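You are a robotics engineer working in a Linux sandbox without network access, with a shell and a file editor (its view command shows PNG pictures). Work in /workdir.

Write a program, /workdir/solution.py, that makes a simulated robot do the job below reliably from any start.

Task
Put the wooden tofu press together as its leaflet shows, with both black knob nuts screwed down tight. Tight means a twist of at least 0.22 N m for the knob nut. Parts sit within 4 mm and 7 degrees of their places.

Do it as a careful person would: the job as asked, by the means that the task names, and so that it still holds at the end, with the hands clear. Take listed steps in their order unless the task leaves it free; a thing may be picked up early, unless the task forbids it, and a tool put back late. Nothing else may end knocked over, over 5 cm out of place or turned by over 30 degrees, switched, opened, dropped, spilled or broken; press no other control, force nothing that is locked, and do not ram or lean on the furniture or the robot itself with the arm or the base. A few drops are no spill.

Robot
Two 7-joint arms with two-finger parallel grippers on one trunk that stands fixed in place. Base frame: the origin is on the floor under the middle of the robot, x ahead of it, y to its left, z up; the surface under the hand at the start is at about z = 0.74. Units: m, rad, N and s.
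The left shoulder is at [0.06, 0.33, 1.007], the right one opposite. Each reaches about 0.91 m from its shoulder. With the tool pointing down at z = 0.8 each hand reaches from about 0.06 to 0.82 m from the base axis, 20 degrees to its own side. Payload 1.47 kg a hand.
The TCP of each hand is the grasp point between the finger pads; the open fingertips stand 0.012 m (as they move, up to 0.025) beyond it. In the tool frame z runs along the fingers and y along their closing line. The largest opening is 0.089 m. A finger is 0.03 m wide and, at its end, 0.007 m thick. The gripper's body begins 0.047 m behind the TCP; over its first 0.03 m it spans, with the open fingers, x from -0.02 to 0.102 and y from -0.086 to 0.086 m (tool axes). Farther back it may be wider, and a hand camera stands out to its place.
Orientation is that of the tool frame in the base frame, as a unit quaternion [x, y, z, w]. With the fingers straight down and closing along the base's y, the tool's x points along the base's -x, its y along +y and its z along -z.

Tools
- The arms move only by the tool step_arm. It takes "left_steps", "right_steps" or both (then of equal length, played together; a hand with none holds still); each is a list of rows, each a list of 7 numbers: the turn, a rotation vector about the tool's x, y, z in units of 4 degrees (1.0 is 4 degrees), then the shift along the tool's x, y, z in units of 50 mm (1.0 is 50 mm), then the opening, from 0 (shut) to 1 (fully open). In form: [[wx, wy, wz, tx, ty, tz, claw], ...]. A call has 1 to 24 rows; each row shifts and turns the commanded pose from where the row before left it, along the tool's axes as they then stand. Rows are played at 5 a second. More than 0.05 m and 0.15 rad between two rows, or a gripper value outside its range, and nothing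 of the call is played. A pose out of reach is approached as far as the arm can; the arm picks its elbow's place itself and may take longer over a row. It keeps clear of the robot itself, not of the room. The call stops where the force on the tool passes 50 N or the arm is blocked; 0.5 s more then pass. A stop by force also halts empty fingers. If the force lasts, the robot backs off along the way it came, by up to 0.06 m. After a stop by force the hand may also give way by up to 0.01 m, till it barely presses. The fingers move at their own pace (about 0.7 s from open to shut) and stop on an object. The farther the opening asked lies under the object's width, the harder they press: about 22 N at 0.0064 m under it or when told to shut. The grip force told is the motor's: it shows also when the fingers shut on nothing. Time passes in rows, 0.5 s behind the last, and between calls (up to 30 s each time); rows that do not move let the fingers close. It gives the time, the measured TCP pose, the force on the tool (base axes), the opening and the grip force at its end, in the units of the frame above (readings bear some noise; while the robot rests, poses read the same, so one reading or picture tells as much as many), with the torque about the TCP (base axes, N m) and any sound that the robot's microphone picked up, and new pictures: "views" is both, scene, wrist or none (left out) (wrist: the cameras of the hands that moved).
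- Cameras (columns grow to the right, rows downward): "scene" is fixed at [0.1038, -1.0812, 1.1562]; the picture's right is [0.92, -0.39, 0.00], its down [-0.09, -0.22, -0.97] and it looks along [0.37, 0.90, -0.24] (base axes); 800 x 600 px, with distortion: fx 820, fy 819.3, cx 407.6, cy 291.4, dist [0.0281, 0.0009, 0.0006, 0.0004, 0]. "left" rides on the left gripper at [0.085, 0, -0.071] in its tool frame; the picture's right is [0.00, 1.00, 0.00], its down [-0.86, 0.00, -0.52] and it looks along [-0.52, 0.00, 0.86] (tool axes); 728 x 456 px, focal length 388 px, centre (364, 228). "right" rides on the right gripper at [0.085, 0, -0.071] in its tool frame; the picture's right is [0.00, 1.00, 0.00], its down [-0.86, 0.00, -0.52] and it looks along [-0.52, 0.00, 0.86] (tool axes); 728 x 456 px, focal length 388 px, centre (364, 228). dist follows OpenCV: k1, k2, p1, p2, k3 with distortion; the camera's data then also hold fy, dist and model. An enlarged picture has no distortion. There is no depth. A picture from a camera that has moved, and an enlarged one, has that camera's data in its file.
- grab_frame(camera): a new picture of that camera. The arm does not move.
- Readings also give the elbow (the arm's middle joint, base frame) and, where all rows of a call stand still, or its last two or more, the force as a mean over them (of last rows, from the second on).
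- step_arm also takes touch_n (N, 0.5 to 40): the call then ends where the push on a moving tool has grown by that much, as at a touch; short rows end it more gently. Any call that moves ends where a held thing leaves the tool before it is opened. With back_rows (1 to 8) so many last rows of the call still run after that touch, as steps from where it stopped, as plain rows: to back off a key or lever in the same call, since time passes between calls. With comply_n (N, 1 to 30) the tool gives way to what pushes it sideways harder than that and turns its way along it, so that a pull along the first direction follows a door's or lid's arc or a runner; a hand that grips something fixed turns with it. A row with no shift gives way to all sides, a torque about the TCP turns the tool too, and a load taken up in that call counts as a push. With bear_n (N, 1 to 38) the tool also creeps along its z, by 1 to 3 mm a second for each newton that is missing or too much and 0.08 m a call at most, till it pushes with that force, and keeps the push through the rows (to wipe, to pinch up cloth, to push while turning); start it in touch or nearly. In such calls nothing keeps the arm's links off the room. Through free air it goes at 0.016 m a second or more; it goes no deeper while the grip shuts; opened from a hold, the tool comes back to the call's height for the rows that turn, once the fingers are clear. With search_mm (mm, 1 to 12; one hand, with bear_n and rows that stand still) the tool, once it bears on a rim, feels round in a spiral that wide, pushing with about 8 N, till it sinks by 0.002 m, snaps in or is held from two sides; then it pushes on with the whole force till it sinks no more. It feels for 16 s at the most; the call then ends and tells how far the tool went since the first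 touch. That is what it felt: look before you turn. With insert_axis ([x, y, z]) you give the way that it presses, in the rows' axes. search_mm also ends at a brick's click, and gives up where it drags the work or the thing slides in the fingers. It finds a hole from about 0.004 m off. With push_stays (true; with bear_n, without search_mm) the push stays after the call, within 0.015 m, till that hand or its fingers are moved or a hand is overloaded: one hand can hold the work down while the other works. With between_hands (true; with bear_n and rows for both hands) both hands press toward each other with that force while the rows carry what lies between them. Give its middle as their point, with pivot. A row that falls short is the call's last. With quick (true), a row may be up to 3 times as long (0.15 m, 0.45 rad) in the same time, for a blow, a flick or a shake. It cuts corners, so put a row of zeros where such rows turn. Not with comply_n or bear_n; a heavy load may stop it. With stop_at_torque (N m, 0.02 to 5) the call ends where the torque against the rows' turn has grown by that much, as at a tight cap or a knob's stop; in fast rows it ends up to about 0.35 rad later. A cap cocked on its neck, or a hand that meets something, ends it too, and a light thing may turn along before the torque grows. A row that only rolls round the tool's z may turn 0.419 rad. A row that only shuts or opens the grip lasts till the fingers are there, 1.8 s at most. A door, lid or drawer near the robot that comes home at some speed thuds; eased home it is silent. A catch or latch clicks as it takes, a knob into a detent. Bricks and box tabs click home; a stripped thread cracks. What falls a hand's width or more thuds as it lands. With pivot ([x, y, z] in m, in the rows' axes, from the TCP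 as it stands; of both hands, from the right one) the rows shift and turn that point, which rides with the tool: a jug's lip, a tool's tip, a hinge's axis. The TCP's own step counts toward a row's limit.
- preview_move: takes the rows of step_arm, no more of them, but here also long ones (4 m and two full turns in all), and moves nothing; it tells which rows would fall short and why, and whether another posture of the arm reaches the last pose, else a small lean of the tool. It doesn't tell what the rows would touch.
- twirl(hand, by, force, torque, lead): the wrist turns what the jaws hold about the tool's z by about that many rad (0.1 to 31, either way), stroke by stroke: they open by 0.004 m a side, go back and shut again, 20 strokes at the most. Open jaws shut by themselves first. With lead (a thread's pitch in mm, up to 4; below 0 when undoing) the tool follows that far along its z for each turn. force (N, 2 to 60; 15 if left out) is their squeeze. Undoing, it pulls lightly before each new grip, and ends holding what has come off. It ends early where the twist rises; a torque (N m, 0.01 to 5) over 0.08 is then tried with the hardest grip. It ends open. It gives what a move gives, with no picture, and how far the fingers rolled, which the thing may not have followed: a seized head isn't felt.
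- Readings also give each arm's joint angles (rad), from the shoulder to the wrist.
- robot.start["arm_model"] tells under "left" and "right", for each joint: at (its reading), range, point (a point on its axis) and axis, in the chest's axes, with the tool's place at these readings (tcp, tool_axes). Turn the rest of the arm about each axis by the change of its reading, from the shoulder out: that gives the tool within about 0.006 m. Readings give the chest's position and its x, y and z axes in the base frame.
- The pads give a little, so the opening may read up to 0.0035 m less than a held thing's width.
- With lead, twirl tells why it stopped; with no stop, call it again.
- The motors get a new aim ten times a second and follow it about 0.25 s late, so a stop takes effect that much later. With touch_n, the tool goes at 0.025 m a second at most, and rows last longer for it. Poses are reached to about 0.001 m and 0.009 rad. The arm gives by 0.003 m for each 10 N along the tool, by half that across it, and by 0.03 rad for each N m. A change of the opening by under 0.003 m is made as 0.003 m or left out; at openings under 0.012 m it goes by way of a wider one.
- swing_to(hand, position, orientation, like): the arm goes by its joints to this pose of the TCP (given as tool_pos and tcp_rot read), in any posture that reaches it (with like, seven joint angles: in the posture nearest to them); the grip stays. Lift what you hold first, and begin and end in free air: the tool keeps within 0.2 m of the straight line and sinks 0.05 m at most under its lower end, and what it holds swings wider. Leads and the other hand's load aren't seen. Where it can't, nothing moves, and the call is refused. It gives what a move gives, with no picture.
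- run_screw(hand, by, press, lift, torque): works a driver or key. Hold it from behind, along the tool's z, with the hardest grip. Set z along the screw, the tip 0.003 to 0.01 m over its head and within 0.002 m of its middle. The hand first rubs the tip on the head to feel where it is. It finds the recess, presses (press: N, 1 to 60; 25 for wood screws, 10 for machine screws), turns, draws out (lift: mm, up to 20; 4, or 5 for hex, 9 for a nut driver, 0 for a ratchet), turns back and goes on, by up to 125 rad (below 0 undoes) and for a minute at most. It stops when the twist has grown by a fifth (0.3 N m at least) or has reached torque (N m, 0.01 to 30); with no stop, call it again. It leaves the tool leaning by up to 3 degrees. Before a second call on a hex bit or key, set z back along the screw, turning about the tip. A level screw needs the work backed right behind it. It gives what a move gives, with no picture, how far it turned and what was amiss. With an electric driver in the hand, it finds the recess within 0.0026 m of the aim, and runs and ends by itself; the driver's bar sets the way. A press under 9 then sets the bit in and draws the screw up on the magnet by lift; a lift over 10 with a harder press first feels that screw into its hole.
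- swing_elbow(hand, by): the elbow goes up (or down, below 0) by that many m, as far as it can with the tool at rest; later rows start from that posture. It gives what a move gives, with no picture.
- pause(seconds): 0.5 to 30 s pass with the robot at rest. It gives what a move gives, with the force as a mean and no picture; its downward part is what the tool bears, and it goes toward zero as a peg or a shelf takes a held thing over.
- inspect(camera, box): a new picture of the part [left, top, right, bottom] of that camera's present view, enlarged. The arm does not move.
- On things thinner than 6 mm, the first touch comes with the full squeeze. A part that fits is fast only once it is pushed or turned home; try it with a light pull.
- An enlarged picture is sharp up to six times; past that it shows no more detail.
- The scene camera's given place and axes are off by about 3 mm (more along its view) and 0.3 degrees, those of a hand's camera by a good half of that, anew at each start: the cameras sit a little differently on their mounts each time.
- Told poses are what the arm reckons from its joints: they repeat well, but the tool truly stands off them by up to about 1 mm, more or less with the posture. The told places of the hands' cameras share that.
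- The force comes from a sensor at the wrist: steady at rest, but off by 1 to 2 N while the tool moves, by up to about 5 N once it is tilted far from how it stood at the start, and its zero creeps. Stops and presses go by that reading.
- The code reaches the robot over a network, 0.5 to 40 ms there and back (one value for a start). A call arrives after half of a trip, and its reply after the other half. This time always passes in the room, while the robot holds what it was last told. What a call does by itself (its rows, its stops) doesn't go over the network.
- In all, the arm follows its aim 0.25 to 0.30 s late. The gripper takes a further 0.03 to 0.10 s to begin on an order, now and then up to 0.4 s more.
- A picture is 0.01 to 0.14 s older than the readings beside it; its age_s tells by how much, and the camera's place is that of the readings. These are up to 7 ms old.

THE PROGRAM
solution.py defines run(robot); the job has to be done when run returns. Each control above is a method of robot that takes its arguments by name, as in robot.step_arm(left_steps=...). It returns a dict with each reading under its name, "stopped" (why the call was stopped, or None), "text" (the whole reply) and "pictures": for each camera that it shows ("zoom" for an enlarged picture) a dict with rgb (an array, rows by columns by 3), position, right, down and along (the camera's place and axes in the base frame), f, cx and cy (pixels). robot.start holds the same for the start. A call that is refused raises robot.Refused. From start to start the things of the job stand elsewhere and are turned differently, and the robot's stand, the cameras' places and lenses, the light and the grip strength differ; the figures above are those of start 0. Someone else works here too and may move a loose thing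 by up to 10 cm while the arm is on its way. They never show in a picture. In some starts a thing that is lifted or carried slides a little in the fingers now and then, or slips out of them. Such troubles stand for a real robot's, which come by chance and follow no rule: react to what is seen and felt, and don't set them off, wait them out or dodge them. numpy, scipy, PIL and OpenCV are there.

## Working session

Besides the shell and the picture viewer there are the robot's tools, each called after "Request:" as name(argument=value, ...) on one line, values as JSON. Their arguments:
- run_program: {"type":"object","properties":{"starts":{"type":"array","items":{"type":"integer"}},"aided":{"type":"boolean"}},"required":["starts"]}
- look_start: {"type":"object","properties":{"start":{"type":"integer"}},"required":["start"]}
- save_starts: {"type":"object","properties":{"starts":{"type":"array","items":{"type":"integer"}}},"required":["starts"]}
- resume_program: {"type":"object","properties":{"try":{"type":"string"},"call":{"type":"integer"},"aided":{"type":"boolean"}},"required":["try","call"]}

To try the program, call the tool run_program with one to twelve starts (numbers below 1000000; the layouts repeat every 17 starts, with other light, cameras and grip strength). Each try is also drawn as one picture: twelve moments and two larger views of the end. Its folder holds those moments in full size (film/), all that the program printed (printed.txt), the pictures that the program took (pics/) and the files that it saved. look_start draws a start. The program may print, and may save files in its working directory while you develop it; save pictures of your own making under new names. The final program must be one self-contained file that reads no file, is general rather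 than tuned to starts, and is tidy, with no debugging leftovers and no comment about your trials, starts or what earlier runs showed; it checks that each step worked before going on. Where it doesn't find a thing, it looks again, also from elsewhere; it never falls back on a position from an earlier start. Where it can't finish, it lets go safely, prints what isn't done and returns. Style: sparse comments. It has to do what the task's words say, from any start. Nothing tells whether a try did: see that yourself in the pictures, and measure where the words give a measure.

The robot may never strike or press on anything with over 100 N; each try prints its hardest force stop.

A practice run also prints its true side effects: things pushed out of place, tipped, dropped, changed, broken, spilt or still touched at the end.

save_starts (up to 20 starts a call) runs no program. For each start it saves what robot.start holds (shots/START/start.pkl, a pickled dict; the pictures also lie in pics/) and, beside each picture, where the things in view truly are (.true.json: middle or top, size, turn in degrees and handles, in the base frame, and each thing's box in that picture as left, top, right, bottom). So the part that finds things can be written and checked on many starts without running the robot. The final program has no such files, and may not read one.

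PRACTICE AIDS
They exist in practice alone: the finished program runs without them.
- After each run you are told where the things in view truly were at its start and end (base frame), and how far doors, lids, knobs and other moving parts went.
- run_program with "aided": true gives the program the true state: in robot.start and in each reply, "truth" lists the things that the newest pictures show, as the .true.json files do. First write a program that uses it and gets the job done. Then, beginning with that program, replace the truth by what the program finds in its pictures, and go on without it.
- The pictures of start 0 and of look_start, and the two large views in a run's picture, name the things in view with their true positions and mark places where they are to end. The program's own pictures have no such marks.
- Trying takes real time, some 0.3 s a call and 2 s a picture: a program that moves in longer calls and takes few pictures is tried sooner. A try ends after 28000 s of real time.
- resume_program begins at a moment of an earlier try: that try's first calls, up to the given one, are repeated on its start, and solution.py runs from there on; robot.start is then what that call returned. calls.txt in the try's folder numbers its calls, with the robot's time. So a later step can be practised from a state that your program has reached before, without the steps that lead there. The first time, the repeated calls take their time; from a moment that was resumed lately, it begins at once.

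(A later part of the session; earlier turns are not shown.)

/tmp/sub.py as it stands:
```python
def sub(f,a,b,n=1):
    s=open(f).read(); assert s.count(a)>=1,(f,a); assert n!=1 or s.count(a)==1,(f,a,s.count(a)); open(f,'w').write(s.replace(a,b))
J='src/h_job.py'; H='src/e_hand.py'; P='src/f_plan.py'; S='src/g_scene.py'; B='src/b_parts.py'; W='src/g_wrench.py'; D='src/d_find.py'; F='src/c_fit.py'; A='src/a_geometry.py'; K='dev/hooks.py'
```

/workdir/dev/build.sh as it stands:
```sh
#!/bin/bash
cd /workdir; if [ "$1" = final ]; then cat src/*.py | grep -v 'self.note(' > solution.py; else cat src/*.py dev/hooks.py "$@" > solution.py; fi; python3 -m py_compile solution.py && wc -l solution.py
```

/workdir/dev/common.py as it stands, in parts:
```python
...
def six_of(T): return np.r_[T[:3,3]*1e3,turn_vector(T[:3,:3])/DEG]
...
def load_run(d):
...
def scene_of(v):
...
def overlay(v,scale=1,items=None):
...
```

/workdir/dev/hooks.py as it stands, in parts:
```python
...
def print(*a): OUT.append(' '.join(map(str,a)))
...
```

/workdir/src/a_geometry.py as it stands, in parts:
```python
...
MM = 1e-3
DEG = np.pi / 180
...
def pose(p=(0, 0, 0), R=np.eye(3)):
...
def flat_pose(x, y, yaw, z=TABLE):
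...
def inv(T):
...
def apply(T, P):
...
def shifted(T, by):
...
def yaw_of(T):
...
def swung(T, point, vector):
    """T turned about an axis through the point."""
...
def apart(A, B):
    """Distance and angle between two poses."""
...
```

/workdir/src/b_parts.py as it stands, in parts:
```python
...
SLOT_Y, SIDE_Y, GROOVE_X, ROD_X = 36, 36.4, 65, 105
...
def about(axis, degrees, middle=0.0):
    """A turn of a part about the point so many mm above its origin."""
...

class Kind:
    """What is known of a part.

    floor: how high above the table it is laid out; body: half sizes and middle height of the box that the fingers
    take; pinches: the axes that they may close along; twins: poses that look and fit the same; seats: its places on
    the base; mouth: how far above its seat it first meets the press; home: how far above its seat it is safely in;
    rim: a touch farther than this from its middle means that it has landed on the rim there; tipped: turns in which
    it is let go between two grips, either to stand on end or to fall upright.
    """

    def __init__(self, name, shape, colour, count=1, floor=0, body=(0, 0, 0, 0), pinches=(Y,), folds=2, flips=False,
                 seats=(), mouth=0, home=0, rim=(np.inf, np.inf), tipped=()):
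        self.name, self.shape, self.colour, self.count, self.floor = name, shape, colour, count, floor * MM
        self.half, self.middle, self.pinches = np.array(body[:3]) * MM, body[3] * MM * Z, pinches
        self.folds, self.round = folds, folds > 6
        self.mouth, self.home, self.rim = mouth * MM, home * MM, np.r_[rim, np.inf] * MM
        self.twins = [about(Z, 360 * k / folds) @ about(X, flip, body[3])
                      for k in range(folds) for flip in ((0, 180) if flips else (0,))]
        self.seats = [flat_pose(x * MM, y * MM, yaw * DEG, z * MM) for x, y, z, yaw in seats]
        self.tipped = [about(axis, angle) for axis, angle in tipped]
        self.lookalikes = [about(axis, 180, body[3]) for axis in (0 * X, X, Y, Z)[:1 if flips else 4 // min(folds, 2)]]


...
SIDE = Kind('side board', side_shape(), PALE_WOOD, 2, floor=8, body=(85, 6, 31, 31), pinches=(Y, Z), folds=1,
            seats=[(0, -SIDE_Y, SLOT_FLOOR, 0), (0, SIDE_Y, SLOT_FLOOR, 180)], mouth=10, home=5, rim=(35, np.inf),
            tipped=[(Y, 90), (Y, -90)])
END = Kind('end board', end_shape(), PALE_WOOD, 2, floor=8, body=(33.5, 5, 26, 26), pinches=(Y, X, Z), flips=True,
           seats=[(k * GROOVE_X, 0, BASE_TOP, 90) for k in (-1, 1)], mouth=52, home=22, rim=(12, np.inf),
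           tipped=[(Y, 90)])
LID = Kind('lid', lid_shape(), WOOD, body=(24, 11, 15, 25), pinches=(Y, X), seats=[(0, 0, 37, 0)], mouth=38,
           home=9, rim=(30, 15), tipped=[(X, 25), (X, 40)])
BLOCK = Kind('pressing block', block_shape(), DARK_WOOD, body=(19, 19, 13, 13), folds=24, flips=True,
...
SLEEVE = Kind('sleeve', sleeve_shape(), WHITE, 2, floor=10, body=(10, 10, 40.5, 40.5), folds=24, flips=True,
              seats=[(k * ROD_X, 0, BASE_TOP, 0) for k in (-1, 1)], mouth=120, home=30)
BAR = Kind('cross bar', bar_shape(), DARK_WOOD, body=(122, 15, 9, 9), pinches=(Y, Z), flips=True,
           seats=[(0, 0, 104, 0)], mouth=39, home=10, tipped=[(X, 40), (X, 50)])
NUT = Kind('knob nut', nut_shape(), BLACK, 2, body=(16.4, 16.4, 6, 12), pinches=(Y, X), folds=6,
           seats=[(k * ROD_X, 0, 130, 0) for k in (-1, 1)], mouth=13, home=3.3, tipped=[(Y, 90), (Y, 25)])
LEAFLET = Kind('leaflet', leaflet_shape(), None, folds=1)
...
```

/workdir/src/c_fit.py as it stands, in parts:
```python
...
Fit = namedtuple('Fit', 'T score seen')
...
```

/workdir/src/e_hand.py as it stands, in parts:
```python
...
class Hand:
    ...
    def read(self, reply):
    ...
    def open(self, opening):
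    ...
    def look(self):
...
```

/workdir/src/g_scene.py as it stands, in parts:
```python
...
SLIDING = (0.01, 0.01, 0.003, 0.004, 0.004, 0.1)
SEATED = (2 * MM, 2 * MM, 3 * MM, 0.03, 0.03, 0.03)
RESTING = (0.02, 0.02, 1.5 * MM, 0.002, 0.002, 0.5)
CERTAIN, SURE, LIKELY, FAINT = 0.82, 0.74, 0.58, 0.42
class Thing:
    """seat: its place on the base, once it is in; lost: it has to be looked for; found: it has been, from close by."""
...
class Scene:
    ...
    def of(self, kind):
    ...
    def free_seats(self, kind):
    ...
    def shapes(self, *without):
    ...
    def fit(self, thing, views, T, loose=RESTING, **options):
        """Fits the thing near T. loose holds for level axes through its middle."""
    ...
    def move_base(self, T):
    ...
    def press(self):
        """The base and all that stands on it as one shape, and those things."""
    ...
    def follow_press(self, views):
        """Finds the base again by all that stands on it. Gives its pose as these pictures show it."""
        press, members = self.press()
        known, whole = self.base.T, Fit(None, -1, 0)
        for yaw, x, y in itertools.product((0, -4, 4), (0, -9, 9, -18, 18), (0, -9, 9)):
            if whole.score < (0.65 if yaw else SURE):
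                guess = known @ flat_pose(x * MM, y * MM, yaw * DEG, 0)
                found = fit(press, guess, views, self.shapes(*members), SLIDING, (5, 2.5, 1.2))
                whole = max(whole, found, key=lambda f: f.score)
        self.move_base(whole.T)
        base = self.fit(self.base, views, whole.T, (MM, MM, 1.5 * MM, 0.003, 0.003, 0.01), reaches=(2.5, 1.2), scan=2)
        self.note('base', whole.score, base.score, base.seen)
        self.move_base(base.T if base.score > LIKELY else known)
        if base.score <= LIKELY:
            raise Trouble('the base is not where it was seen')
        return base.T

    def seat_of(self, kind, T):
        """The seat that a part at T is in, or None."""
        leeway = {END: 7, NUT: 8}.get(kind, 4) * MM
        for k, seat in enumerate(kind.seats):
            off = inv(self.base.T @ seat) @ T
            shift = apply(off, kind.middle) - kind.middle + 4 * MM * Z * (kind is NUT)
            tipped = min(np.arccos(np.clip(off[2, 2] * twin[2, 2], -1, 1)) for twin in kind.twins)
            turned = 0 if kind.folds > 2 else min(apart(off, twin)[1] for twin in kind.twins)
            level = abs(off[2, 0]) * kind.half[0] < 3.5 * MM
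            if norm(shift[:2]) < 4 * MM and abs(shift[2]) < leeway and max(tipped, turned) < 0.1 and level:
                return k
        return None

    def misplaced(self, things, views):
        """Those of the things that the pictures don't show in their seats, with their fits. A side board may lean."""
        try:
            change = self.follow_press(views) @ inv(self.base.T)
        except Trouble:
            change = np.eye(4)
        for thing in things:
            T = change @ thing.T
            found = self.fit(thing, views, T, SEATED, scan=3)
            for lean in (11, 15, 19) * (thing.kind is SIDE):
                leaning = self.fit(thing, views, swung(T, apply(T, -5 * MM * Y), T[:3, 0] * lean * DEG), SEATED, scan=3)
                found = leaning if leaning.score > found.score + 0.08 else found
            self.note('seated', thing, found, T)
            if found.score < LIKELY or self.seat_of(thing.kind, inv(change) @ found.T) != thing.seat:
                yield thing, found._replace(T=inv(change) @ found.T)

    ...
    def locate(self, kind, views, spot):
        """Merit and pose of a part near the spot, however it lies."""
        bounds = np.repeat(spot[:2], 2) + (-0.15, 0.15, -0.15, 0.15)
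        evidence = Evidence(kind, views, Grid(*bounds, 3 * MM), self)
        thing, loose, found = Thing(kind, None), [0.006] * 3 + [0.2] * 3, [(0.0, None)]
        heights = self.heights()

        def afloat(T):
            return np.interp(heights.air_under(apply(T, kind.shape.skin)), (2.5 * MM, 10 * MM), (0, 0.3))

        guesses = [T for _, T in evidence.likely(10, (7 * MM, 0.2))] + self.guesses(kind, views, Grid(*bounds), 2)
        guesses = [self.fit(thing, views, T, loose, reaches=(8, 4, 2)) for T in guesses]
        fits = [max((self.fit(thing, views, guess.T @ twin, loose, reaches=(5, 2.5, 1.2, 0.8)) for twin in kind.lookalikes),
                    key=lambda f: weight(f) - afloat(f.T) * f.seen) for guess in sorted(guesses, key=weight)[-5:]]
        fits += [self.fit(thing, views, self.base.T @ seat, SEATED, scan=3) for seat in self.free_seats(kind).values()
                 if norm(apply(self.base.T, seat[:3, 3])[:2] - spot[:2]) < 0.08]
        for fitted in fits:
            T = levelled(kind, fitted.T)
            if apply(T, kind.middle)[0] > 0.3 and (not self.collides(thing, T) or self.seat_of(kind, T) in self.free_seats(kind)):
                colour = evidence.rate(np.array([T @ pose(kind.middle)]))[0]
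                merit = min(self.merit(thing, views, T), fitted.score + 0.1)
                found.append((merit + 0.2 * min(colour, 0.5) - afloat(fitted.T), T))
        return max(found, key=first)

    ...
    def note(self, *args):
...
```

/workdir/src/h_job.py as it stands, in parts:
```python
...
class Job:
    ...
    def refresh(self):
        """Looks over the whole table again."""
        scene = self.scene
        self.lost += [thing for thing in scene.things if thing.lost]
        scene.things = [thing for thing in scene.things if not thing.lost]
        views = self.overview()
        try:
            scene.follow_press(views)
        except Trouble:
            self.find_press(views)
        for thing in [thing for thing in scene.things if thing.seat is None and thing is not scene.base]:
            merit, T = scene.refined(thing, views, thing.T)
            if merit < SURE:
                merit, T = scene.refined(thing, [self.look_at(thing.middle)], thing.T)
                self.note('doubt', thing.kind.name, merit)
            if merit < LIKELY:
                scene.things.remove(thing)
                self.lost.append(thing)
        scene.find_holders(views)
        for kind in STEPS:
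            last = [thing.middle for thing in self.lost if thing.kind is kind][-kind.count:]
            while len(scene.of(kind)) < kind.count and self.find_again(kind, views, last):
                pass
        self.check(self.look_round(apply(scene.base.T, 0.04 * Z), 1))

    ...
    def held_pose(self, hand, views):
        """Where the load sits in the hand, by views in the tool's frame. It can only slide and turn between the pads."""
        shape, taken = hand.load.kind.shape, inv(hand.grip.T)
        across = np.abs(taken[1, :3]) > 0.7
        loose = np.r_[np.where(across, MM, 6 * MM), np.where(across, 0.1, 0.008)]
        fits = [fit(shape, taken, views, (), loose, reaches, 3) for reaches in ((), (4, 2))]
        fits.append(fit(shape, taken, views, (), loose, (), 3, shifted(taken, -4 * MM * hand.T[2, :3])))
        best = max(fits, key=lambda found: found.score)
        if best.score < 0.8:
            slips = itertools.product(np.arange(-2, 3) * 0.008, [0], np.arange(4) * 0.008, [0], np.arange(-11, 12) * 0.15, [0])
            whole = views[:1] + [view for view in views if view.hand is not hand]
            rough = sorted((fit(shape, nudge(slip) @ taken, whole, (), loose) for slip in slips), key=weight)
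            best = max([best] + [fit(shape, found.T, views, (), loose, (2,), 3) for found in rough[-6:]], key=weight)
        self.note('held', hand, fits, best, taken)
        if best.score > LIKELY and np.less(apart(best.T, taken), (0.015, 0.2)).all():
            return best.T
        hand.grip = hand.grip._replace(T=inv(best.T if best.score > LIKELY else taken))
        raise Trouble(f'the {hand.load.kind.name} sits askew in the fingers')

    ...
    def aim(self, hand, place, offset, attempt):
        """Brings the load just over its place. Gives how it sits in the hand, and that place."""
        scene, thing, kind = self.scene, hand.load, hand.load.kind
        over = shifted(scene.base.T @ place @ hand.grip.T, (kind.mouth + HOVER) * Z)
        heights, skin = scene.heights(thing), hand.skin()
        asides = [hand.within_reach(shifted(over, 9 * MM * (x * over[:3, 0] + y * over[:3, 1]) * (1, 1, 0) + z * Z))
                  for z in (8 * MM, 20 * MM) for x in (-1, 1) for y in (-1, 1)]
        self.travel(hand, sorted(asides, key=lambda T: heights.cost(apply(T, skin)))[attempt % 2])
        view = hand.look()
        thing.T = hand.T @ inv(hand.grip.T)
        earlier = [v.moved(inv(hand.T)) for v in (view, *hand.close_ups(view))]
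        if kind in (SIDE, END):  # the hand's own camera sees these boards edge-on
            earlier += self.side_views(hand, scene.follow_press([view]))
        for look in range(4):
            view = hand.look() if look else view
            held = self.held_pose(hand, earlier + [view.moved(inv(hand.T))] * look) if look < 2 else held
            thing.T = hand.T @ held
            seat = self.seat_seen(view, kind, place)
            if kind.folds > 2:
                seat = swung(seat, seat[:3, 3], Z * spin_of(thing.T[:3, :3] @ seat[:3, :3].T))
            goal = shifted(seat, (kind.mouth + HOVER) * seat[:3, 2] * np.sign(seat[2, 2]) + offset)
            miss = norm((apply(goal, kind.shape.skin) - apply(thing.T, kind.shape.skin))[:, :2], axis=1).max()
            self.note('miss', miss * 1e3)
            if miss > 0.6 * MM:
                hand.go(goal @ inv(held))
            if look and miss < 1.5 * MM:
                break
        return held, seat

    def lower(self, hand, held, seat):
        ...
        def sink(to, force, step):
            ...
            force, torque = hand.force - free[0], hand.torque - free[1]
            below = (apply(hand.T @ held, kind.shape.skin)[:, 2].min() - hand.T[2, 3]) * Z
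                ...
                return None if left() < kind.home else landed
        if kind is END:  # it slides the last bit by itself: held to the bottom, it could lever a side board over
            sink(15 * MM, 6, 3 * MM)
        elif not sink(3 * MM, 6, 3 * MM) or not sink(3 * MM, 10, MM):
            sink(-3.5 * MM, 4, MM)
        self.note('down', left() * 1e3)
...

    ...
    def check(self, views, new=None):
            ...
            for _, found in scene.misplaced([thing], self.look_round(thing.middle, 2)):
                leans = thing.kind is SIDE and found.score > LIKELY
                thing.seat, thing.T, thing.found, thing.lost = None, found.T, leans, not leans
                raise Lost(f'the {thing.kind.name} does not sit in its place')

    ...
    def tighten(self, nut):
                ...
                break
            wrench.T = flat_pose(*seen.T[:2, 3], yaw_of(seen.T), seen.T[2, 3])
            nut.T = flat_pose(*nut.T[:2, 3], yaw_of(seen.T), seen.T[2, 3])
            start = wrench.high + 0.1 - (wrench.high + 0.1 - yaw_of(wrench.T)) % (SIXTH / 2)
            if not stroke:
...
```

```bash
cd /workdir; cat > /tmp/e.py <<'EOF'
exec(open('/tmp/sub.py').read())
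sub(J,"""            best = max([best] + [fit(shape, found.T, views, (), loose, (2,), 3) for found in rough[-6:]], key=weight)
""","""            slipped = [fit(shape, found.T, views, (), loose, (2,), 3) for found in rough[-6:]]
            best = max([best] + [found for found in slipped if found.score > best.score + 0.06], key=weight)
""")
sub(J,"        if kind in (SIDE, END):  # the hand's own camera sees these boards edge-on\n","        if kind not in (SLEEVE, NUT):  # from the side, these don't stand out\n")
sub(B,"""    it is let go between two grips, either to stand on end or to fall upright.
""","""    it is let go between two grips, either to stand on end or to fall upright; stuck: other poses that it may have at
    its seat.
""")
sub(B,"rim=(np.inf, np.inf), tipped=()):","rim=(np.inf, np.inf), tipped=(), stuck=()):")
sub(B,"        self.tipped = [about(axis, angle) for axis, angle in tipped]\n","        self.tipped, self.stuck = [about(axis, angle) for axis, angle in tipped], stuck\n")
sub(B,'''class Kind:
''','''def cocked(axis, degrees, edge, up=0.0):
    """A part turned about the edge that lies so many mm from its origin, and raised."""
    return shifted(swung(np.eye(4), np.cross(axis, Z) * edge * MM, axis * degrees * DEG), up * MM * Z)


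class Kind:
''')
sub(B,"tipped=[(Y, 90), (Y, -90)])","tipped=[(Y, 90), (Y, -90)], stuck=[cocked(X, lean, 5) for lean in (11, 15, 19)])")
sub(B,"           tipped=[(Y, 90)])","           tipped=[(Y, 90)], stuck=[pose(up * MM * Z) for up in range(7, 50, 7)])")
sub(B,"home=9, rim=(30, 15), tipped=[(X, 25), (X, 40)])","home=9, rim=(30, 15), tipped=[(X, 25), (X, 40)],\n           stuck=[cocked(k * Y, lean, 58) for k in (-1, 1) for lean in (7, 13, 19)])")
sub(B,"mouth=39, home=10, tipped=[(X, 40), (X, 50)])","mouth=39, home=10, tipped=[(X, 40), (X, 50)],\n           stuck=[cocked(k * Y, lean, ROD_X, up) for k in (-1, 1) for lean, up in\n                  ((2, 0), (4.5, 0), (4.5, 7), (4.5, 14), (4.5, 21), (10, 0))])")
sub(B,"home=3.3, tipped=[(Y, 90), (Y, 25)])","home=3.3, tipped=[(Y, 90), (Y, 25)],\n           stuck=[flat_pose(0, 0, angle * DEG, z * MM) for angle in (0, 20, 40) for z in (0, -6)])")
sub(S,'''    def misplaced(self, things, views):
        """Those of the things that the pictures don't show in their seats, with their fits. A side board may lean."""
''','''    def fit_at_seat(self, thing, views, seat):
        """The fit of the thing in the seat at that pose, unless it fits clearly better stuck on the way in."""
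        found = self.fit(thing, views, seat, SEATED, scan=3)
        if found.score > 0.9:
            return found
        stuck = [self.fit(thing, views, seat @ off, SEATED, scan=3) for off in thing.kind.stuck]
        return max([found] + [f for f in stuck if f.score > found.score + 0.08 and f.seen > found.seen / 2],
                   key=lambda f: f.score)

    def misplaced(self, things, views):
        """Those of the things that the pictures don't show in their seats, with their fits."""
''')
sub(S,'''            T = change @ thing.T
            found = self.fit(thing, views, T, SEATED, scan=3)
            for lean in (11, 15, 19) * (thing.kind is SIDE):
                leaning = self.fit(thing, views, swung(T, apply(T, -5 * MM * Y), T[:3, 0] * lean * DEG), SEATED, scan=3)
                found = leaning if leaning.score > found.score + 0.08 else found
            self.note('seated', thing, found, T)
''','''            found = self.fit_at_seat(thing, views, change @ self.base.T @ thing.kind.seats[thing.seat])
            self.note('seated', thing, found, change @ self.base.T @ thing.kind.seats[thing.seat])
''')
sub(S,"        fits += [self.fit(thing, views, self.base.T @ seat, SEATED, scan=3) for seat in self.free_seats(kind).values()\n","        fits += [self.fit_at_seat(thing, views, self.base.T @ seat) for seat in self.free_seats(kind).values()\n")
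sub(J,"""                leans = thing.kind is SIDE and found.score > LIKELY
                thing.seat, thing.T, thing.found, thing.lost = None, found.T, leans, not leans
""","""                stuck = found.score > 0.65
                thing.seat, thing.T, thing.found, thing.lost = None, found.T, stuck, not stuck
""")
sub(J,"if thing.seat is None and thing is not scene.base]:","if thing.seat is None and not thing.found and thing is not scene.base]:")
sub(J,"""            view = hand.look()
            seen = max((scene.fit(nut, [view], wrench.T @ about(Z, angle), (3 * MM, 3 * MM, MM, 0.005, 0.005, 0.1), scan=2)
                        for angle in ((0,) if stroke else (0, 20, 40))), key=lambda found: found.score)
""","""            seen = scene.follow_nut(nut, hand.look(), wrench.T)
""")
sub(S,'''    def seat_of(self, kind, T):''','''    def follow_nut(self, nut, view, T):
        """Finds a nut again that has been turned on its rod, and perhaps pushed along with the press."""
        best = Fit(T, -1, 0)
        for x, y, angle in itertools.product((0, -4, 4), (0, -4, 4), (0, 20, 40)):
            if best.score < SURE + 0.04 * (x == y == 0):
                found = self.fit(nut, [view], T @ flat_pose(x * MM, y * MM, angle * DEG, 0), TURNING, scan=2)
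                best = max(best, found, key=lambda f: f.score)
        return best

    def seat_of(self, kind, T):''')
sub(S,"RESTING = (","TURNING = (3 * MM, 3 * MM, MM, 0.005, 0.005, 0.1)\nRESTING = (")
EOF
python3 /tmp/e.py; cat > /tmp/t.py <<'EOF'
exec(open('/workdir/dev/common.py').read())
print([six_of(T).round(1) for T in (SIDE.stuck[0],BAR.stuck[1],BAR.stuck[7],LID.stuck[2])], apply(SIDE.stuck[0],np.array([0,-5*MM,0])))
for run,kind,rng,k in (('047_start30',BAR,(84,86),0),('047_start30',BAR,(65,66),0),('047_start30',BAR,(64,64),0),('047_start23',NUT,(83,84),1),('047_start23',NUT,(82,82),1)):
    V=load_run(run); views=V[rng[0]:rng[1]+1]; sc=scene_of(V[rng[1]]); th=([t for t in sc.of(kind) if t.seat==k]+[Thing(kind,None)])[0]; t0=time.time()
    f=sc.fit_at_seat(th,views,sc.base.T@kind.seats[k]); print(run,round(f.score,2),f.seen,six_of(inv(sc.base.T@kind.seats[k])@f.T).round(1),sc.seat_of(kind,f.T),round(time.time()-t0,1))
for run,n,k in (('047_start23',81,1),('047_start30',127,0),('043_start19',121,1)):
    V=load_run(run); sc=scene_of(V[n]); nut=[t for t in sc.of(NUT) if t.seat==k][0]; t0=time.time(); f=sc.follow_nut(nut,V[n],nut.T); print(run,round(f.score,2),six_of(inv(nut.T)@f.T).round(1),round(time.time()-t0,1))
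EOF
python3 /tmp/t.py | sed -E 's/  */ /g'
```

```text
[array([ 0. , -0.1, 1. , 11. , 0. , 0. ]), array([-0.3, 0. , 8.2, 0. , -4.5, 0. ]), array([0.3, 0. , 8.2, 0. , 4.5, 0. ]), array([ -3.2, 0. , 18.9, 0. , -19. , 0. ])] [ 0. -0.01 0. ]
047_start30 0.82 632 [-0.3 0.2 9.8 -0.2 4.9 0.3] None 1.6
047_start30 0.81 585 [-0.9 -1. 8.8 -1.3 4.4 0.3] None 1.4
047_start30 0.92 159 [-0.3 -0.6 9.5 0. 3. 0.2] None 0.0
047_start23 0.71 416 [ 0.1 -0.1 -4. 1.1 0.6 38.7] 1 0.6
047_start23 0.29 206 [-1.1 1.1 3.2 0.5 -0.1 -0.2] 1 0.3
047_start23 0.38 [-2.3 5.2 -0.7 0. -0. 42.1] 1.0
047_start30 0.34 [ 3.1 -4.6 -0.7 0. 0. 2.7] 1.0
043_start19 0.9 [ 3.1 -5.2 -0.7 0.1 -0. 35.7] 0.1
```

```bash
cd /workdir; cat > /tmp/t.py <<'EOF'
exec(open('/workdir/dev/common.py').read())
ims=[]
for run,n,k in (('047_start23',80,1),('047_start23',81,1),('047_start30',127,0),('047_start30',126,0)):
    V=load_run(run); sc=scene_of(V[n]); nut=[t for t in sc.of(NUT) if t.seat==k][0]
    im=overlay(V[n],2); ims.append(im[100:800,300:1150] if n!=126 else cv2.resize(im,(850,700)))
    R=sorted(((sc.fit(nut,[V[n]],nut.T@flat_pose(x*MM,y*MM,a*DEG,0),TURNING,scan=2)) for x in range(-12,13,4) for y in range(-12,13,4) for a in (0,20,40)),key=lambda f:-f.score)
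    print(n,[(round(f.score,2),six_of(inv(nut.T)@f.T).round(1).tolist()) for f in R[:1]])
cv2.imwrite('/workdir/dev/m.png',cv2.resize(np.hstack(ims),None,fx=.5,fy=.5,interpolation=cv2.INTER_AREA)[:,:,::-1])
EOF
python3 /tmp/t.py | sed -E 's/  */ /g'
```

```text
80 [(0.88, [-4.5, -2.9, -0.8, -0.1, 0.1, 59.3])]
81 [(0.89, [2.0, 11.9, -1.0, -0.0, -0.0, -19.0])]
127 [(0.39, [15.3, -11.8, 0.2, 0.0, -0.0, 2.1])]
126 [(0.89, [5.8, -0.8, 0.6, -0.2, 0.2, 1.9])]
```

View /workdir/dev/m.png

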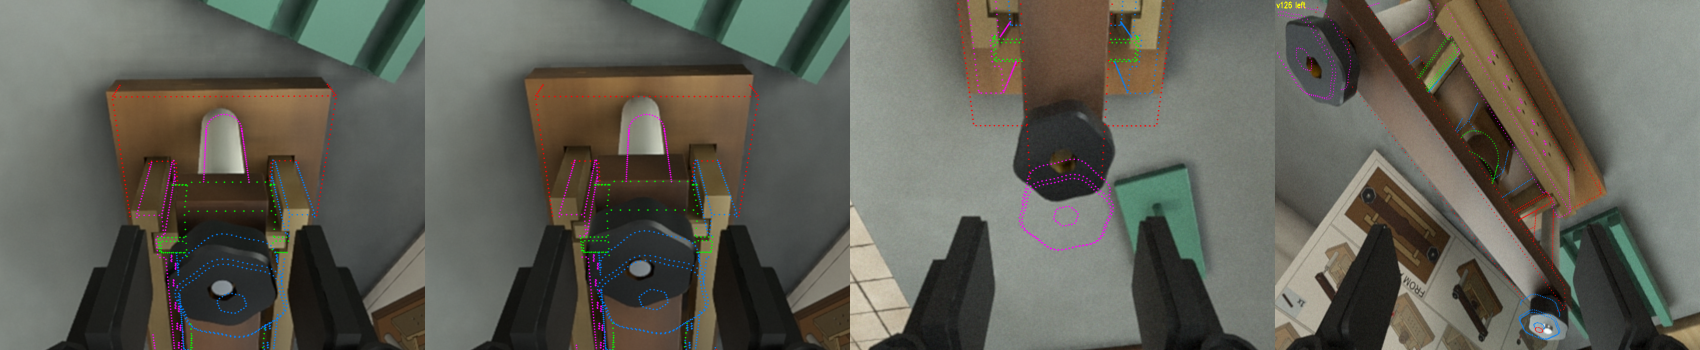

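```bash
cd /workdir; cat > /tmp/t.py <<'EOF'
exec(open('/workdir/dev/common.py').read())
for run,n in (('047_start30',126),('043_start16',122),('047_start23',82)):
    V=load_run(run); sc=scene_of(V[n]); press,members=sc.press(); known=sc.base.T; R=[]
    for yaw,x,y in itertools.product((0,-4,4),(0,-9,9,-18,18),(0,-9,9)):
        f=fit(press,known@flat_pose(x*MM,y*MM,yaw*DEG,0),[V[n]],sc.shapes(*members),SLIDING,(5,2.5,1.2))
        R.append((round(f.score,2),f.seen,six_of(inv(known)@f.T)[[0,1,2,5]].round(0).tolist(),(x,y,yaw)))
    seen=[]
    for r in sorted(R,reverse=True):
        if r[2] not in seen and len(seen)<7: seen.append(r[2]); print(run,n,r)
EOF
python3 /tmp/t.py | sed -E 's/  */ /g'
```

```text
047_start30 126 (0.61, 1155, [1.0, 1.0, -0.0, 1.0], (0, 0, 0))
047_start30 126 (0.61, 1044, [-18.0, 2.0, -0.0, 1.0], (-18, 0, 4))
047_start30 126 (0.6, 1053, [-18.0, 2.0, -1.0, 1.0], (-18, 0, 0))
047_start30 126 (0.59, 1098, [-9.0, 3.0, -0.0, 1.0], (-9, 0, 0))
047_start30 126 (0.58, 1225, [8.0, 1.0, -1.0, 1.0], (9, 0, 0))
047_start30 126 (0.53, 1225, [16.0, -0.0, -2.0, 0.0], (18, 0, 0))
047_start30 126 (0.49, 1227, [7.0, -1.0, -3.0, 3.0], (9, 0, 4))
043_start16 122 (0.78, 1041, [1.0, 2.0, -2.0, 3.0], (0, 0, 4))
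043_start16 122 (0.66, 987, [16.0, 5.0, -1.0, 3.0], (18, 9, 4))
043_start16 122 (0.61, 1121, [-8.0, 2.0, -2.0, 4.0], (-9, 0, 4))
043_start16 122 (0.58, 1132, [-18.0, 3.0, -2.0, 4.0], (-18, 0, 4))
043_start16 122 (0.53, 972, [4.0, 8.0, 1.0, 5.0], (0, 9, 4))
043_start16 122 (0.51, 977, [10.0, 8.0, 3.0, 4.0], (9, 9, 4))
043_start16 122 (0.48, 1025, [2.0, 9.0, 1.0, -0.0], (0, 9, 0))
047_start23 82 (0.83, 1195, [10.0, 2.0, -1.0, 1.0], (9, 0, 0))
047_start23 82 (0.63, 1216, [15.0, 2.0, -2.0, 1.0], (18, 0, 0))
047_start23 82 (0.59, 1181, [-1.0, 2.0, -1.0, 1.0], (0, 0, 0))
047_start23 82 (0.55, 1201, [-17.0, 2.0, -1.0, 1.0], (-18, 0, 0))
047_start23 82 (0.54, 1191, [9.0, 7.0, -1.0, -2.0], (9, 9, -4))
047_start23 82 (0.53, 1198, [16.0, 1.0, -1.0, 3.0], (18, 0, 4))
047_start23 82 (0.52, 1187, [-10.0, 2.0, -2.0, 1.0], (-9, 0, 0))
```

```bash
cd /workdir; cat > /tmp/e.py <<'EOF'
exec(open('/tmp/sub.py').read())
sub(S,"""        known, whole = self.base.T, Fit(None, -1, 0)
        for yaw, x, y in itertools.product((0, -4, 4), (0, -9, 9, -18, 18), (0, -9, 9)):
            if whole.score < (0.65 if yaw else SURE):
                guess = known @ flat_pose(x * MM, y * MM, yaw * DEG, 0)
                found = fit(press, guess, views, self.shapes(*members), SLIDING, (5, 2.5, 1.2))
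                whole = max(whole, found, key=lambda f: f.score)
""","""        known, others = self.base.T, self.shapes(*members)
        whole = Fit(known, 0, 0)
        across = [flat_pose(0, y * MM, yaw * DEG, 0) for yaw in (0, -4, 4) for y in (0, -9, 9)]
        along = [pose(k * x * MM * X) for x in range(3, 25, 3) for k in (-1, 1)]
        for offsets, reaches in ((across, (5, 2.5, 1.2)), (along, (2.5, 1.2))):
            for guess in [whole.T @ offset for offset in offsets]:
                if whole.score < SURE:
                    found = fit(press, guess, views, others, SLIDING, reaches)
                    whole = max(whole, found, key=lambda f: f.score - 2 * apart(f.T, known)[0])
""")
sub(S,"itertools.product((0, -4, 4), (0, -4, 4), (0, 20, 40)):","itertools.product((0, -4, 4, -8, 8), (0, -4, 4, -8, 8), (0, 20, 40)):")
sub(J,"""            wrench.T = flat_pose(*seen.T[:2, 3], yaw_of(seen.T), seen.T[2, 3])
            nut.T = flat_pose(*nut.T[:2, 3], yaw_of(seen.T), seen.T[2, 3])
""","""            scene.move_base(shifted(scene.base.T, seen.T[:3, 3] - nut.T[:3, 3]))
            wrench.T = nut.T = flat_pose(*seen.T[:2, 3], yaw_of(seen.T), seen.T[2, 3])
""")
EOF
python3 /tmp/e.py; cat > /tmp/t.py <<'EOF'
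exec(open('/workdir/dev/common.py').read())
for run,ns in (('047_start30',(126,127,77,79,90,50,54)),('043_start16',(122,142)),('047_start23',(82,83,84))):
  V=load_run(run)
  for n in ns:
    sc=scene_of(V[n]); known=sc.base.T; t0=time.time(); out=[]; sc.note=lambda *a:out.append(a[1:])
    try: T=sc.follow_press([V[n]])
    except Trouble: T=known
    print(run,n,np.round(out[0],2),six_of(inv(known)@T).round(1),round(time.time()-t0,1))
EOF
python3 /tmp/t.py | sed -E 's/  */ /g'
```

```text
047_start30 126 [ 0.8 0.83 171. ] [ 5.1 2.5 -1.2 -0.4 -0.4 1.2] 1.2
047_start30 127 [ 0.84 0.88 82. ] [21.4 0.6 -0.3 -0.2 0.1 0.1] 1.0
047_start30 77 [ 0.66 0.74 245. ] [-0.1 1.5 -0.8 -0.1 0. 0.1] 2.2
047_start30 79 [ 0.53 0.86 169. ] [-0.4 0.6 -0.6 0.1 0. 0.1] 2.0
047_start30 90 [ 0.66 0.74 247. ] [-0.2 0.9 -0.5 -0.2 0.1 0.1] 2.2
047_start30 50 [ 0.79 0.77 352. ] [-0.4 -0.2 0.1 -0.1 -0.2 -0. ] 0.1
047_start30 54 [ 0.66 0.79 371. ] [ 0.5 -0. -2.4 -0. 0.1 -0.2] 1.9
043_start16 122 [ 0.78 0.8 161. ] [ 1.8 3.8 -1.4 -0.7 0. 3.4] 0.8
043_start16 142 [ 0.87 0.87 185. ] [-3.8 -0.4 -1.2 -0. 0.2 -3. ] 0.2
047_start23 82 [ 0.83 0.91 170. ] [10.5 2.4 -0.5 0.1 -0. 1.1] 1.5
047_start23 83 [ 0.65 0.77 265. ] [ 1. -0.5 -0.1 0.2 -0.1 0.1] 2.2
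047_start23 84 [ 0.74 0.89 110. ] [ 0.5 -0.2 0.9 0. -0.3 0.2] 0.1
```

```bash
cd /workdir; cat > /tmp/e.py <<'EOF'
exec(open('/tmp/sub.py').read())
sub(J,"""        if kind is END:  # it slides the last bit by itself: held to the bottom, it could lever a side board over
            sink(15 * MM, 6, 3 * MM)
""","""        if kind in (END, BAR):  # these slide the last bit by themselves: pushed, they lever a board over or jam
            sink(kind.home - 7 * MM, 6, 3 * MM)
""")
sub(B,"mouth=39, home=10,","mouth=39, home=27,")
EOF
python3 /tmp/e.py; dev/build.sh
```

```text
2242 solution.py
```

Request:
run_program(starts=[26,29,20,21,40,47])

```text
start 26: the program ran to its end; ended at 1784 s after 923 calls; force stops 0; side effects: none; picture: runs/048_start26/film.png
truly, at the start (base frame, m): tofu press base middle [0.686, 0.08, 0.811], turned 87.0 degrees; ribbed drain board middle [0.486, 0.346, 0.749], turned -106.0 degrees; grooved side board middle [0.668, 0.339, 0.779], turned -104.0 degrees; end board middle [0.609, 0.303, 0.774], turned -104.0 degrees; grooved side board middle [0.715, 0.327, 0.779], turned -104.0 degrees; end board middle [0.634, 0.399, 0.774], turned -104.0 degrees; pressing lid middle [0.562, -0.213, 0.767], turned 151.0 degrees; round pressing block middle [0.84, -0.168, 0.753], turned 91.0 degrees; stop sleeve middle [0.692, -0.113, 0.79], turned 76.0 degrees; stop sleeve middle [0.676, -0.175, 0.79], turned 76.0 degrees; cross bar middle [0.524, 0.08, 0.749], turned -67.0 degrees; knob nut middle [0.516, -0.074, 0.749], turned -101.0 degrees; knob nut middle [0.74, -0.266, 0.749], turned -158.0 degrees; baked mooncake middle [0.527, -0.345, 0.761], turned -100.0 degrees; cooling board middle [0.572, -0.345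, 0.745], turned -90.0 degrees; green tea mooncake middle [0.617, -0.345, 0.761], turned -75.0 degrees
truly, at the end (base frame, m): tofu press base middle [0.685, 0.083, 0.811], turned 85.0 degrees; grooved side board middle [0.721, 0.08, 0.785], turned -95.0 degrees; end board middle [0.678, 0.018, 0.79], turned -5.0 degrees; grooved side board middle [0.649, 0.086, 0.785], turned 85.0 degrees; end board middle [0.691, 0.147, 0.79], turned 175.0 degrees; pressing lid middle [0.685, 0.083, 0.804], turned 85.0 degrees; round pressing block middle [0.684, 0.084, 0.831], turned 71.0 degrees; stop sleeve middle [0.694, 0.188, 0.804], turned 40.0 degrees; stop sleeve middle [0.675, -0.021, 0.804], turned -170.0 degrees; cross bar middle [0.685, 0.084, 0.854], turned 85.0 degrees; knob nut middle [0.694, 0.188, 0.872], turned -58.0 degrees; knob nut middle [0.675, -0.021, 0.872], turned -87.0 degrees; silver divider middle [0.567, 0.635, 0.784], turned -90.0 degrees; silver divider middle [0.602, 0.635, 0.784], turned -90.0 degrees; red gift box left inner wall middle [0.535, -0.44, 0.741], turned to 0.0 degrees (shut 90.0, open 0.0); copper divider middle [0.637, 0.635, 0.784], turned -90.0 degrees
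truly, parts that move: red gift box left outer wall turns from 90 (shut) to 0 (open) degrees: -0 at the start, -0 to -0 on the way, -0 at the end; red gift box left inner wall turns from 90 (shut) to 0 (open) degrees: 0 at the start, 0 to 0 on the way, 0 at the end; red gift box left front ear turns from 90 (shut) to 0 (open) degrees: -0 at the start, -0 to -0 on the way, -0 at the end; red gift box front wall turns from 90 (shut) to 0 (open) degrees: 0 at the start, 0 to 0 on the way, 0 at the end
Trouble: the drain board slipped out of the fingers
Trouble: the fingers did not close on the pressing block
The press is together and both knob nuts are tight.

start 29: the program ran to its end; ended at 1480 s after 760 calls; force stops 0; side effects: none; picture: runs/048_start29/film.png
truly, at the start (base frame, m): tofu press base middle [0.647, 0.065, 0.811], turned -83.0 degrees; ribbed drain board middle [0.477, 0.359, 0.749], turned -60.0 degrees; grooved side board middle [0.676, 0.316, 0.779], turned -99.0 degrees; end board middle [0.621, 0.274, 0.774], turned -99.0 degrees; grooved side board middle [0.723, 0.308, 0.779], turned -99.0 degrees; end board middle [0.636, 0.373, 0.774], turned -99.0 degrees; pressing lid middle [0.55, -0.231, 0.767], turned -77.0 degrees; round pressing block middle [0.652, -0.307, 0.753], turned 79.0 degrees; stop sleeve middle [0.653, -0.142, 0.79], turned 109.0 degrees; stop sleeve middle [0.673, -0.202, 0.79], turned 109.0 degrees; cross bar middle [0.483, 0.127, 0.749], turned 117.0 degrees; knob nut middle [0.749, -0.298, 0.749], turned -41.0 degrees; knob nut middle [0.433, -0.208, 0.749], turned 179.0 degrees; green drying rack middle [0.676, 0.316, 0.751], turned -99.0 degrees; baked mooncake middle [0.527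, -0.395, 0.761], turned -100.0 degrees; cooling board middle [0.572, -0.395, 0.745], turned -90.0 degrees
truly, at the end (base frame, m): tofu press base middle [0.639, 0.066, 0.811], turned -85.0 degrees; grooved side board middle [0.604, 0.062, 0.785], turned 95.0 degrees; end board middle [0.646, 0.001, 0.79], turned 5.0 degrees; grooved side board middle [0.675, 0.069, 0.785], turned -85.0 degrees; end board middle [0.633, 0.13, 0.79], turned -175.0 degrees; pressing lid middle [0.639, 0.066, 0.804], turned -85.0 degrees; round pressing block middle [0.639, 0.066, 0.831], turned 39.0 degrees; stop sleeve middle [0.63, 0.17, 0.804], turned 39.0 degrees; stop sleeve middle [0.648, -0.039, 0.804], turned 129.0 degrees; cross bar middle [0.639, 0.066, 0.854], turned -85.0 degrees; knob nut middle [0.649, -0.039, 0.872], turned -66.0 degrees; knob nut middle [0.63, 0.17, 0.872], turned -126.0 degrees; silver divider middle [0.567, 0.585, 0.784], turned -90.0 degrees; silver divider middle [0.602, 0.585, 0.784], turned -90.0 degrees; baked mooncake middle [0.527, -0.395, 0.761], turned -100.0 degrees; copper divider middle [0.637, 0.585, 0.784], turned -90.0 degrees
truly, parts that move: red gift box left inner wall turns from 90 (shut) to 0 (open) degrees: 0 at the start, 0 to 0 on the way, 0 at the end; red gift box left wall top turns from 90 (shut) to 0 (open) degrees: 0 at the start, 0 to 0 on the way, 0 at the end
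The press is together and both knob nuts are tight.

start 20: the program ran to its end; ended at 1611 s after 851 calls; force stops 0; side effects: none; picture: runs/048_start20/film.png
truly, at the start (base frame, m): tofu press base middle [0.605, 0.114, 0.811], turned -97.0 degrees; ribbed drain board middle [0.461, 0.398, 0.749], turned 61.0 degrees; grooved side board middle [0.6, 0.366, 0.779], turned -86.0 degrees; end board middle [0.556, 0.313, 0.774], turned -86.0 degrees; grooved side board middle [0.648, 0.369, 0.779], turned -86.0 degrees; end board middle [0.549, 0.412, 0.774], turned -86.0 degrees; pressing lid middle [0.469, -0.173, 0.767], turned -77.0 degrees; round pressing block middle [0.445, 0.147, 0.753], turned -111.0 degrees; stop sleeve middle [0.599, -0.151, 0.79], turned 66.0 degrees; stop sleeve middle [0.573, -0.209, 0.79], turned 66.0 degrees; cross bar middle [0.387, 0.087, 0.749], turned -88.0 degrees; knob nut middle [0.649, -0.068, 0.749], turned -119.0 degrees; knob nut middle [0.75, -0.102, 0.749], turned -86.0 degrees; baked mooncake middle [0.477, -0.345, 0.761], turned -100.0 degrees; green drying rack middle [0.6, 0.366, 0.751], turned -86.0 degrees; green peg stand middle [0.586, -0.18, 0.755], turned -114.0 degrees
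truly, at the end (base frame, m): tofu press base middle [0.596, 0.117, 0.811], turned -97.0 degrees; grooved side board middle [0.632, 0.113, 0.785], turned -97.0 degrees; end board middle [0.588, 0.052, 0.79], turned -7.0 degrees; grooved side board middle [0.56, 0.121, 0.785], turned 83.0 degrees; end board middle [0.604, 0.182, 0.79], turned 173.0 degrees; pressing lid middle [0.597, 0.116, 0.804], turned -97.0 degrees; round pressing block middle [0.597, 0.116, 0.831], turned 167.0 degrees; stop sleeve middle [0.61, 0.221, 0.804], turned 13.0 degrees; stop sleeve middle [0.583, 0.013, 0.804], turned -91.0 degrees; cross bar middle [0.596, 0.118, 0.854], turned 83.0 degrees; knob nut middle [0.609, 0.221, 0.872], turned 118.0 degrees; knob nut middle [0.583, 0.013, 0.872], turned 176.0 degrees; silver divider middle [0.517, 0.635, 0.784], turned -90.0 degrees; red gift box left front ear middle [0.401, -0.507, 0.741], turned to -0.0 degrees (shut 90.0, open 0.0); red gift box front wall middle [0.401, -0.62, 0.741], turned to 0.0 degrees (shut 90.0, open 0.0); silver divider middle [0.552, 0.635, 0.784], turned -90.0 degrees
truly, parts that move: red gift box left front ear turns from 90 (shut) to 0 (open) degrees: -0 at the start, -0 to -0 on the way, -0 at the end; red gift box front wall turns from 90 (shut) to 0 (open) degrees: 0 at the start, 0 to 0 on the way, 0 at the end; red gift box left outer wall turns from 90 (shut) to 0 (open) degrees: -0 at the start, -0 to -0 on the way, -0 at the end
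Trouble: the drain board slipped out of the fingers
Trouble: the cross bar slipped out of the fingers
The press is together and both knob nuts are tight.

start 21: the program ran to its end; ended at 1903 s after 973 calls; force stops 0; side effects: none; picture: runs/048_start21/film.png
truly, at the start (base frame, m): tofu press base middle [0.671, 0.068, 0.811], turned -87.0 degrees; ribbed drain board middle [0.803, 0.355, 0.749], turned -62.0 degrees; grooved side board middle [0.602, 0.316, 0.779], turned -83.0 degrees; end board middle [0.561, 0.26, 0.774], turned -83.0 degrees; grooved side board middle [0.649, 0.322, 0.779], turned -83.0 degrees; end board middle [0.548, 0.36, 0.774], turned -83.0 degrees; pressing lid middle [0.508, -0.265, 0.767], turned -177.0 degrees; round pressing block middle [0.59, -0.145, 0.753], turned 90.0 degrees; stop sleeve middle [0.712, -0.179, 0.79], turned 86.0 degrees; stop sleeve middle [0.708, -0.243, 0.79], turned 86.0 degrees; cross bar middle [0.47, 0.012, 0.749], turned -98.0 degrees; knob nut middle [0.644, -0.313, 0.749], turned 162.0 degrees; knob nut middle [0.555, 0.099, 0.749], turned 154.0 degrees; baked mooncake middle [0.527, -0.395, 0.761], turned -100.0 degrees; green drying rack middle [0.602, 0.316, 0.751], turned -83.0 degrees; cooling board middle [0.572, -0.395, 0.745], turned -90.0 degrees
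truly, at the end (base frame, m): tofu press base middle [0.666, 0.073, 0.811], turned -87.0 degrees; grooved side board middle [0.702, 0.075, 0.785], turned -87.0 degrees; end board middle [0.669, 0.007, 0.79], turned 3.0 degrees; grooved side board middle [0.63, 0.071, 0.785], turned 93.0 degrees; end board middle [0.663, 0.138, 0.79], turned 3.0 degrees; pressing lid middle [0.667, 0.073, 0.804], turned 93.0 degrees; round pressing block middle [0.667, 0.072, 0.831], turned 33.0 degrees; stop sleeve middle [0.671, -0.031, 0.804], turned 90.0 degrees; stop sleeve middle [0.66, 0.179, 0.804], turned 114.0 degrees; cross bar middle [0.666, 0.074, 0.854], turned 93.0 degrees; knob nut middle [0.672, -0.032, 0.872], turned 128.0 degrees; knob nut middle [0.66, 0.178, 0.872], turned 115.0 degrees; red gift box left front ear middle [0.452, -0.557, 0.741], turned to -0.0 degrees (shut 90.0, open 0.0); silver divider middle [0.567, 0.585, 0.784], turned -90.0 degrees; silver divider middle [0.602, 0.585, 0.784], turned -90.0 degrees; red gift box left wall top middle [0.535, -0.52, 0.741], turned to 0.0 degrees (shut 90.0, open 0.0)
truly, parts that move: red gift box left front ear turns from 90 (shut) to 0 (open) degrees: -0 at the start, -0 to -0 on the way, -0 at the end; red gift box front wall turns from 90 (shut) to 0 (open) degrees: 0 at the start, 0 to 0 on the way, 0 at the end; red gift box left wall top turns from 90 (shut) to 0 (open) degrees: 0 at the start, 0 to 0 on the way, 0 at the end
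Trouble: the side board slipped out of the fingers
Trouble: the cross bar slipped out of the fingers
Trouble: the knob nut slipped out of the fingers
The press is together and both knob nuts are tight.

start 40: the program ran to its end; ended at 2487 s after 1473 calls; force stops 0; side effects: none; picture: runs/048_start40/film.png
truly, at the start (base frame, m): tofu press base middle [0.721, 0.112, 0.811], turned 111.0 degrees; ribbed drain board middle [0.496, 0.374, 0.749], turned 69.0 degrees; grooved side board middle [0.692, 0.355, 0.779], turned -90.0 degrees; end board middle [0.644, 0.305, 0.774], turned -90.0 degrees; grooved side board middle [0.74, 0.355, 0.779], turned -90.0 degrees; end board middle [0.644, 0.405, 0.774], turned -90.0 degrees; pressing lid middle [0.564, 0.056, 0.767], turned 98.0 degrees; round pressing block middle [0.864, -0.149, 0.753], turned 35.0 degrees; stop sleeve middle [0.723, -0.133, 0.79], turned 100.0 degrees; stop sleeve middle [0.735, -0.196, 0.79], turned 100.0 degrees; cross bar middle [0.473, 0.135, 0.749], turned -101.0 degrees; knob nut middle [0.592, -0.068, 0.749], turned 12.0 degrees; knob nut middle [0.524, -0.062, 0.749], turned 73.0 degrees; baked mooncake middle [0.577, -0.345, 0.761], turned -100.0 degrees
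truly, at the end (base frame, m): tofu press base middle [0.709, 0.124, 0.811], turned 107.0 degrees; grooved side board middle [0.743, 0.134, 0.785], turned -73.0 degrees; end board middle [0.727, 0.062, 0.79], turned 17.0 degrees; grooved side board middle [0.674, 0.113, 0.785], turned 107.0 degrees; end board middle [0.69, 0.185, 0.79], turned -163.0 degrees; pressing lid middle [0.71, 0.124, 0.804], turned 106.0 degrees; round pressing block middle [0.711, 0.123, 0.831], turned 37.0 degrees; stop sleeve middle [0.679, 0.224, 0.804], turned 140.0 degrees; stop sleeve middle [0.739, 0.024, 0.804], turned 166.0 degrees; cross bar middle [0.71, 0.123, 0.854], turned 107.0 degrees; knob nut middle [0.679, 0.225, 0.872], turned -7.0 degrees; knob nut middle [0.739, 0.024, 0.872], turned 113.0 degrees; silver divider middle [0.617, 0.635, 0.784], turned -90.0 degrees; silver divider middle [0.652, 0.635, 0.784], turned -90.0 degrees
truly, parts that move: red gift box front wall turns from 90 (shut) to 0 (open) degrees: 0 at the start, 0 to 0 on the way, 0 at the end; red gift box left outer wall turns from 90 (shut) to 0 (open) degrees: -0 at the start, -0 to -0 on the way, -0 at the end; red gift box left front ear turns from 90 (shut) to 0 (open) degrees: -0 at the start, -0 to -0 on the way, -0 at the end; red gift box left inner wall turns from 90 (shut) to 0 (open) degrees: 0 at the start, 0 to 0 on the way, 0 at the end
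Trouble: the side board slipped out of the fingers
Trouble: the side board is not where it was seen
Trouble: the sleeve is not where it was seen
Trouble: the sleeve is not where it was seen
Trouble: one sleeve is missing
The press is together and both knob nuts are tight.

start 47: the program ran to its end; ended at 1860 s after 981 calls; force stops 0; side effects: none; picture: runs/048_start47/film.png
truly, at the start (base frame, m): tofu press base middle [0.596, 0.055, 0.811], turned -101.0 degrees; ribbed drain board middle [0.472, 0.346, 0.749], turned 167.0 degrees; grooved side board middle [0.65, 0.306, 0.779], turned -101.0 degrees; end board middle [0.593, 0.266, 0.774], turned -101.0 degrees; grooved side board middle [0.697, 0.296, 0.779], turned -101.0 degrees; end board middle [0.613, 0.364, 0.774], turned -101.0 degrees; pressing lid middle [0.47, -0.187, 0.767], turned -152.0 degrees; round pressing block middle [0.873, -0.106, 0.753], turned -142.0 degrees; stop sleeve middle [0.627, -0.17, 0.79], turned 98.0 degrees; stop sleeve middle [0.636, -0.234, 0.79], turned 98.0 degrees; cross bar middle [0.473, 0.07, 0.749], turned -91.0 degrees; knob nut middle [0.476, -0.095, 0.749], turned -176.0 degrees; knob nut middle [0.432, -0.341, 0.749], turned 70.0 degrees; baked mooncake middle [0.527, -0.395, 0.761], turned -100.0 degrees; cooling board middle [0.572, -0.395, 0.745], turned -90.0 degrees; green tea mooncake middle [0.617, -0.395, 0.761], turned -75.0 degrees
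truly, at the end (base frame, m): tofu press base middle [0.589, 0.06, 0.811], turned -105.0 degrees; grooved side board middle [0.554, 0.069, 0.785], turned 75.0 degrees; end board middle [0.573, -0.003, 0.79], turned -15.0 degrees; grooved side board middle [0.624, 0.051, 0.785], turned -105.0 degrees; end board middle [0.605, 0.122, 0.79], turned -15.0 degrees; pressing lid middle [0.589, 0.06, 0.804], turned 75.0 degrees; round pressing block middle [0.589, 0.06, 0.831], turned 159.0 degrees; stop sleeve middle [0.617, 0.162, 0.804], turned -136.0 degrees; stop sleeve middle [0.563, -0.041, 0.804], turned 113.0 degrees; cross bar middle [0.59, 0.06, 0.854], turned 75.0 degrees; knob nut middle [0.616, 0.162, 0.872], turned -175.0 degrees; knob nut middle [0.563, -0.041, 0.872], turned 64.0 degrees; red gift box left front ear middle [0.452, -0.557, 0.741], turned to -0.0 degrees (shut 90.0, open 0.0); silver divider middle [0.567, 0.585, 0.784], turned -90.0 degrees; silver divider middle [0.602, 0.585, 0.784], turned -90.0 degrees; red gift box front wall middle [0.451, -0.67, 0.741], turned to 0.0 degrees (shut 90.0, open 0.0)
truly, parts that move: red gift box left front ear turns from 90 (shut) to 0 (open) degrees: -0 at the start, -0 to -0 on the way, -0 at the end; red gift box front wall turns from 90 (shut) to 0 (open) degrees: 0 at the start, 0 to 0 on the way, 0 at the end; red gift box left wall top turns from 90 (shut) to 0 (open) degrees: 0 at the start, 0 to 0 on the way, 0 at the end; red gift box left inner wall turns from 90 (shut) to 0 (open) degrees: 0 at the start, 0 to 0 on the way, 0 at the end
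Trouble: the drain board sits askew in the fingers
The press is together and both knob nuts are tight.
```

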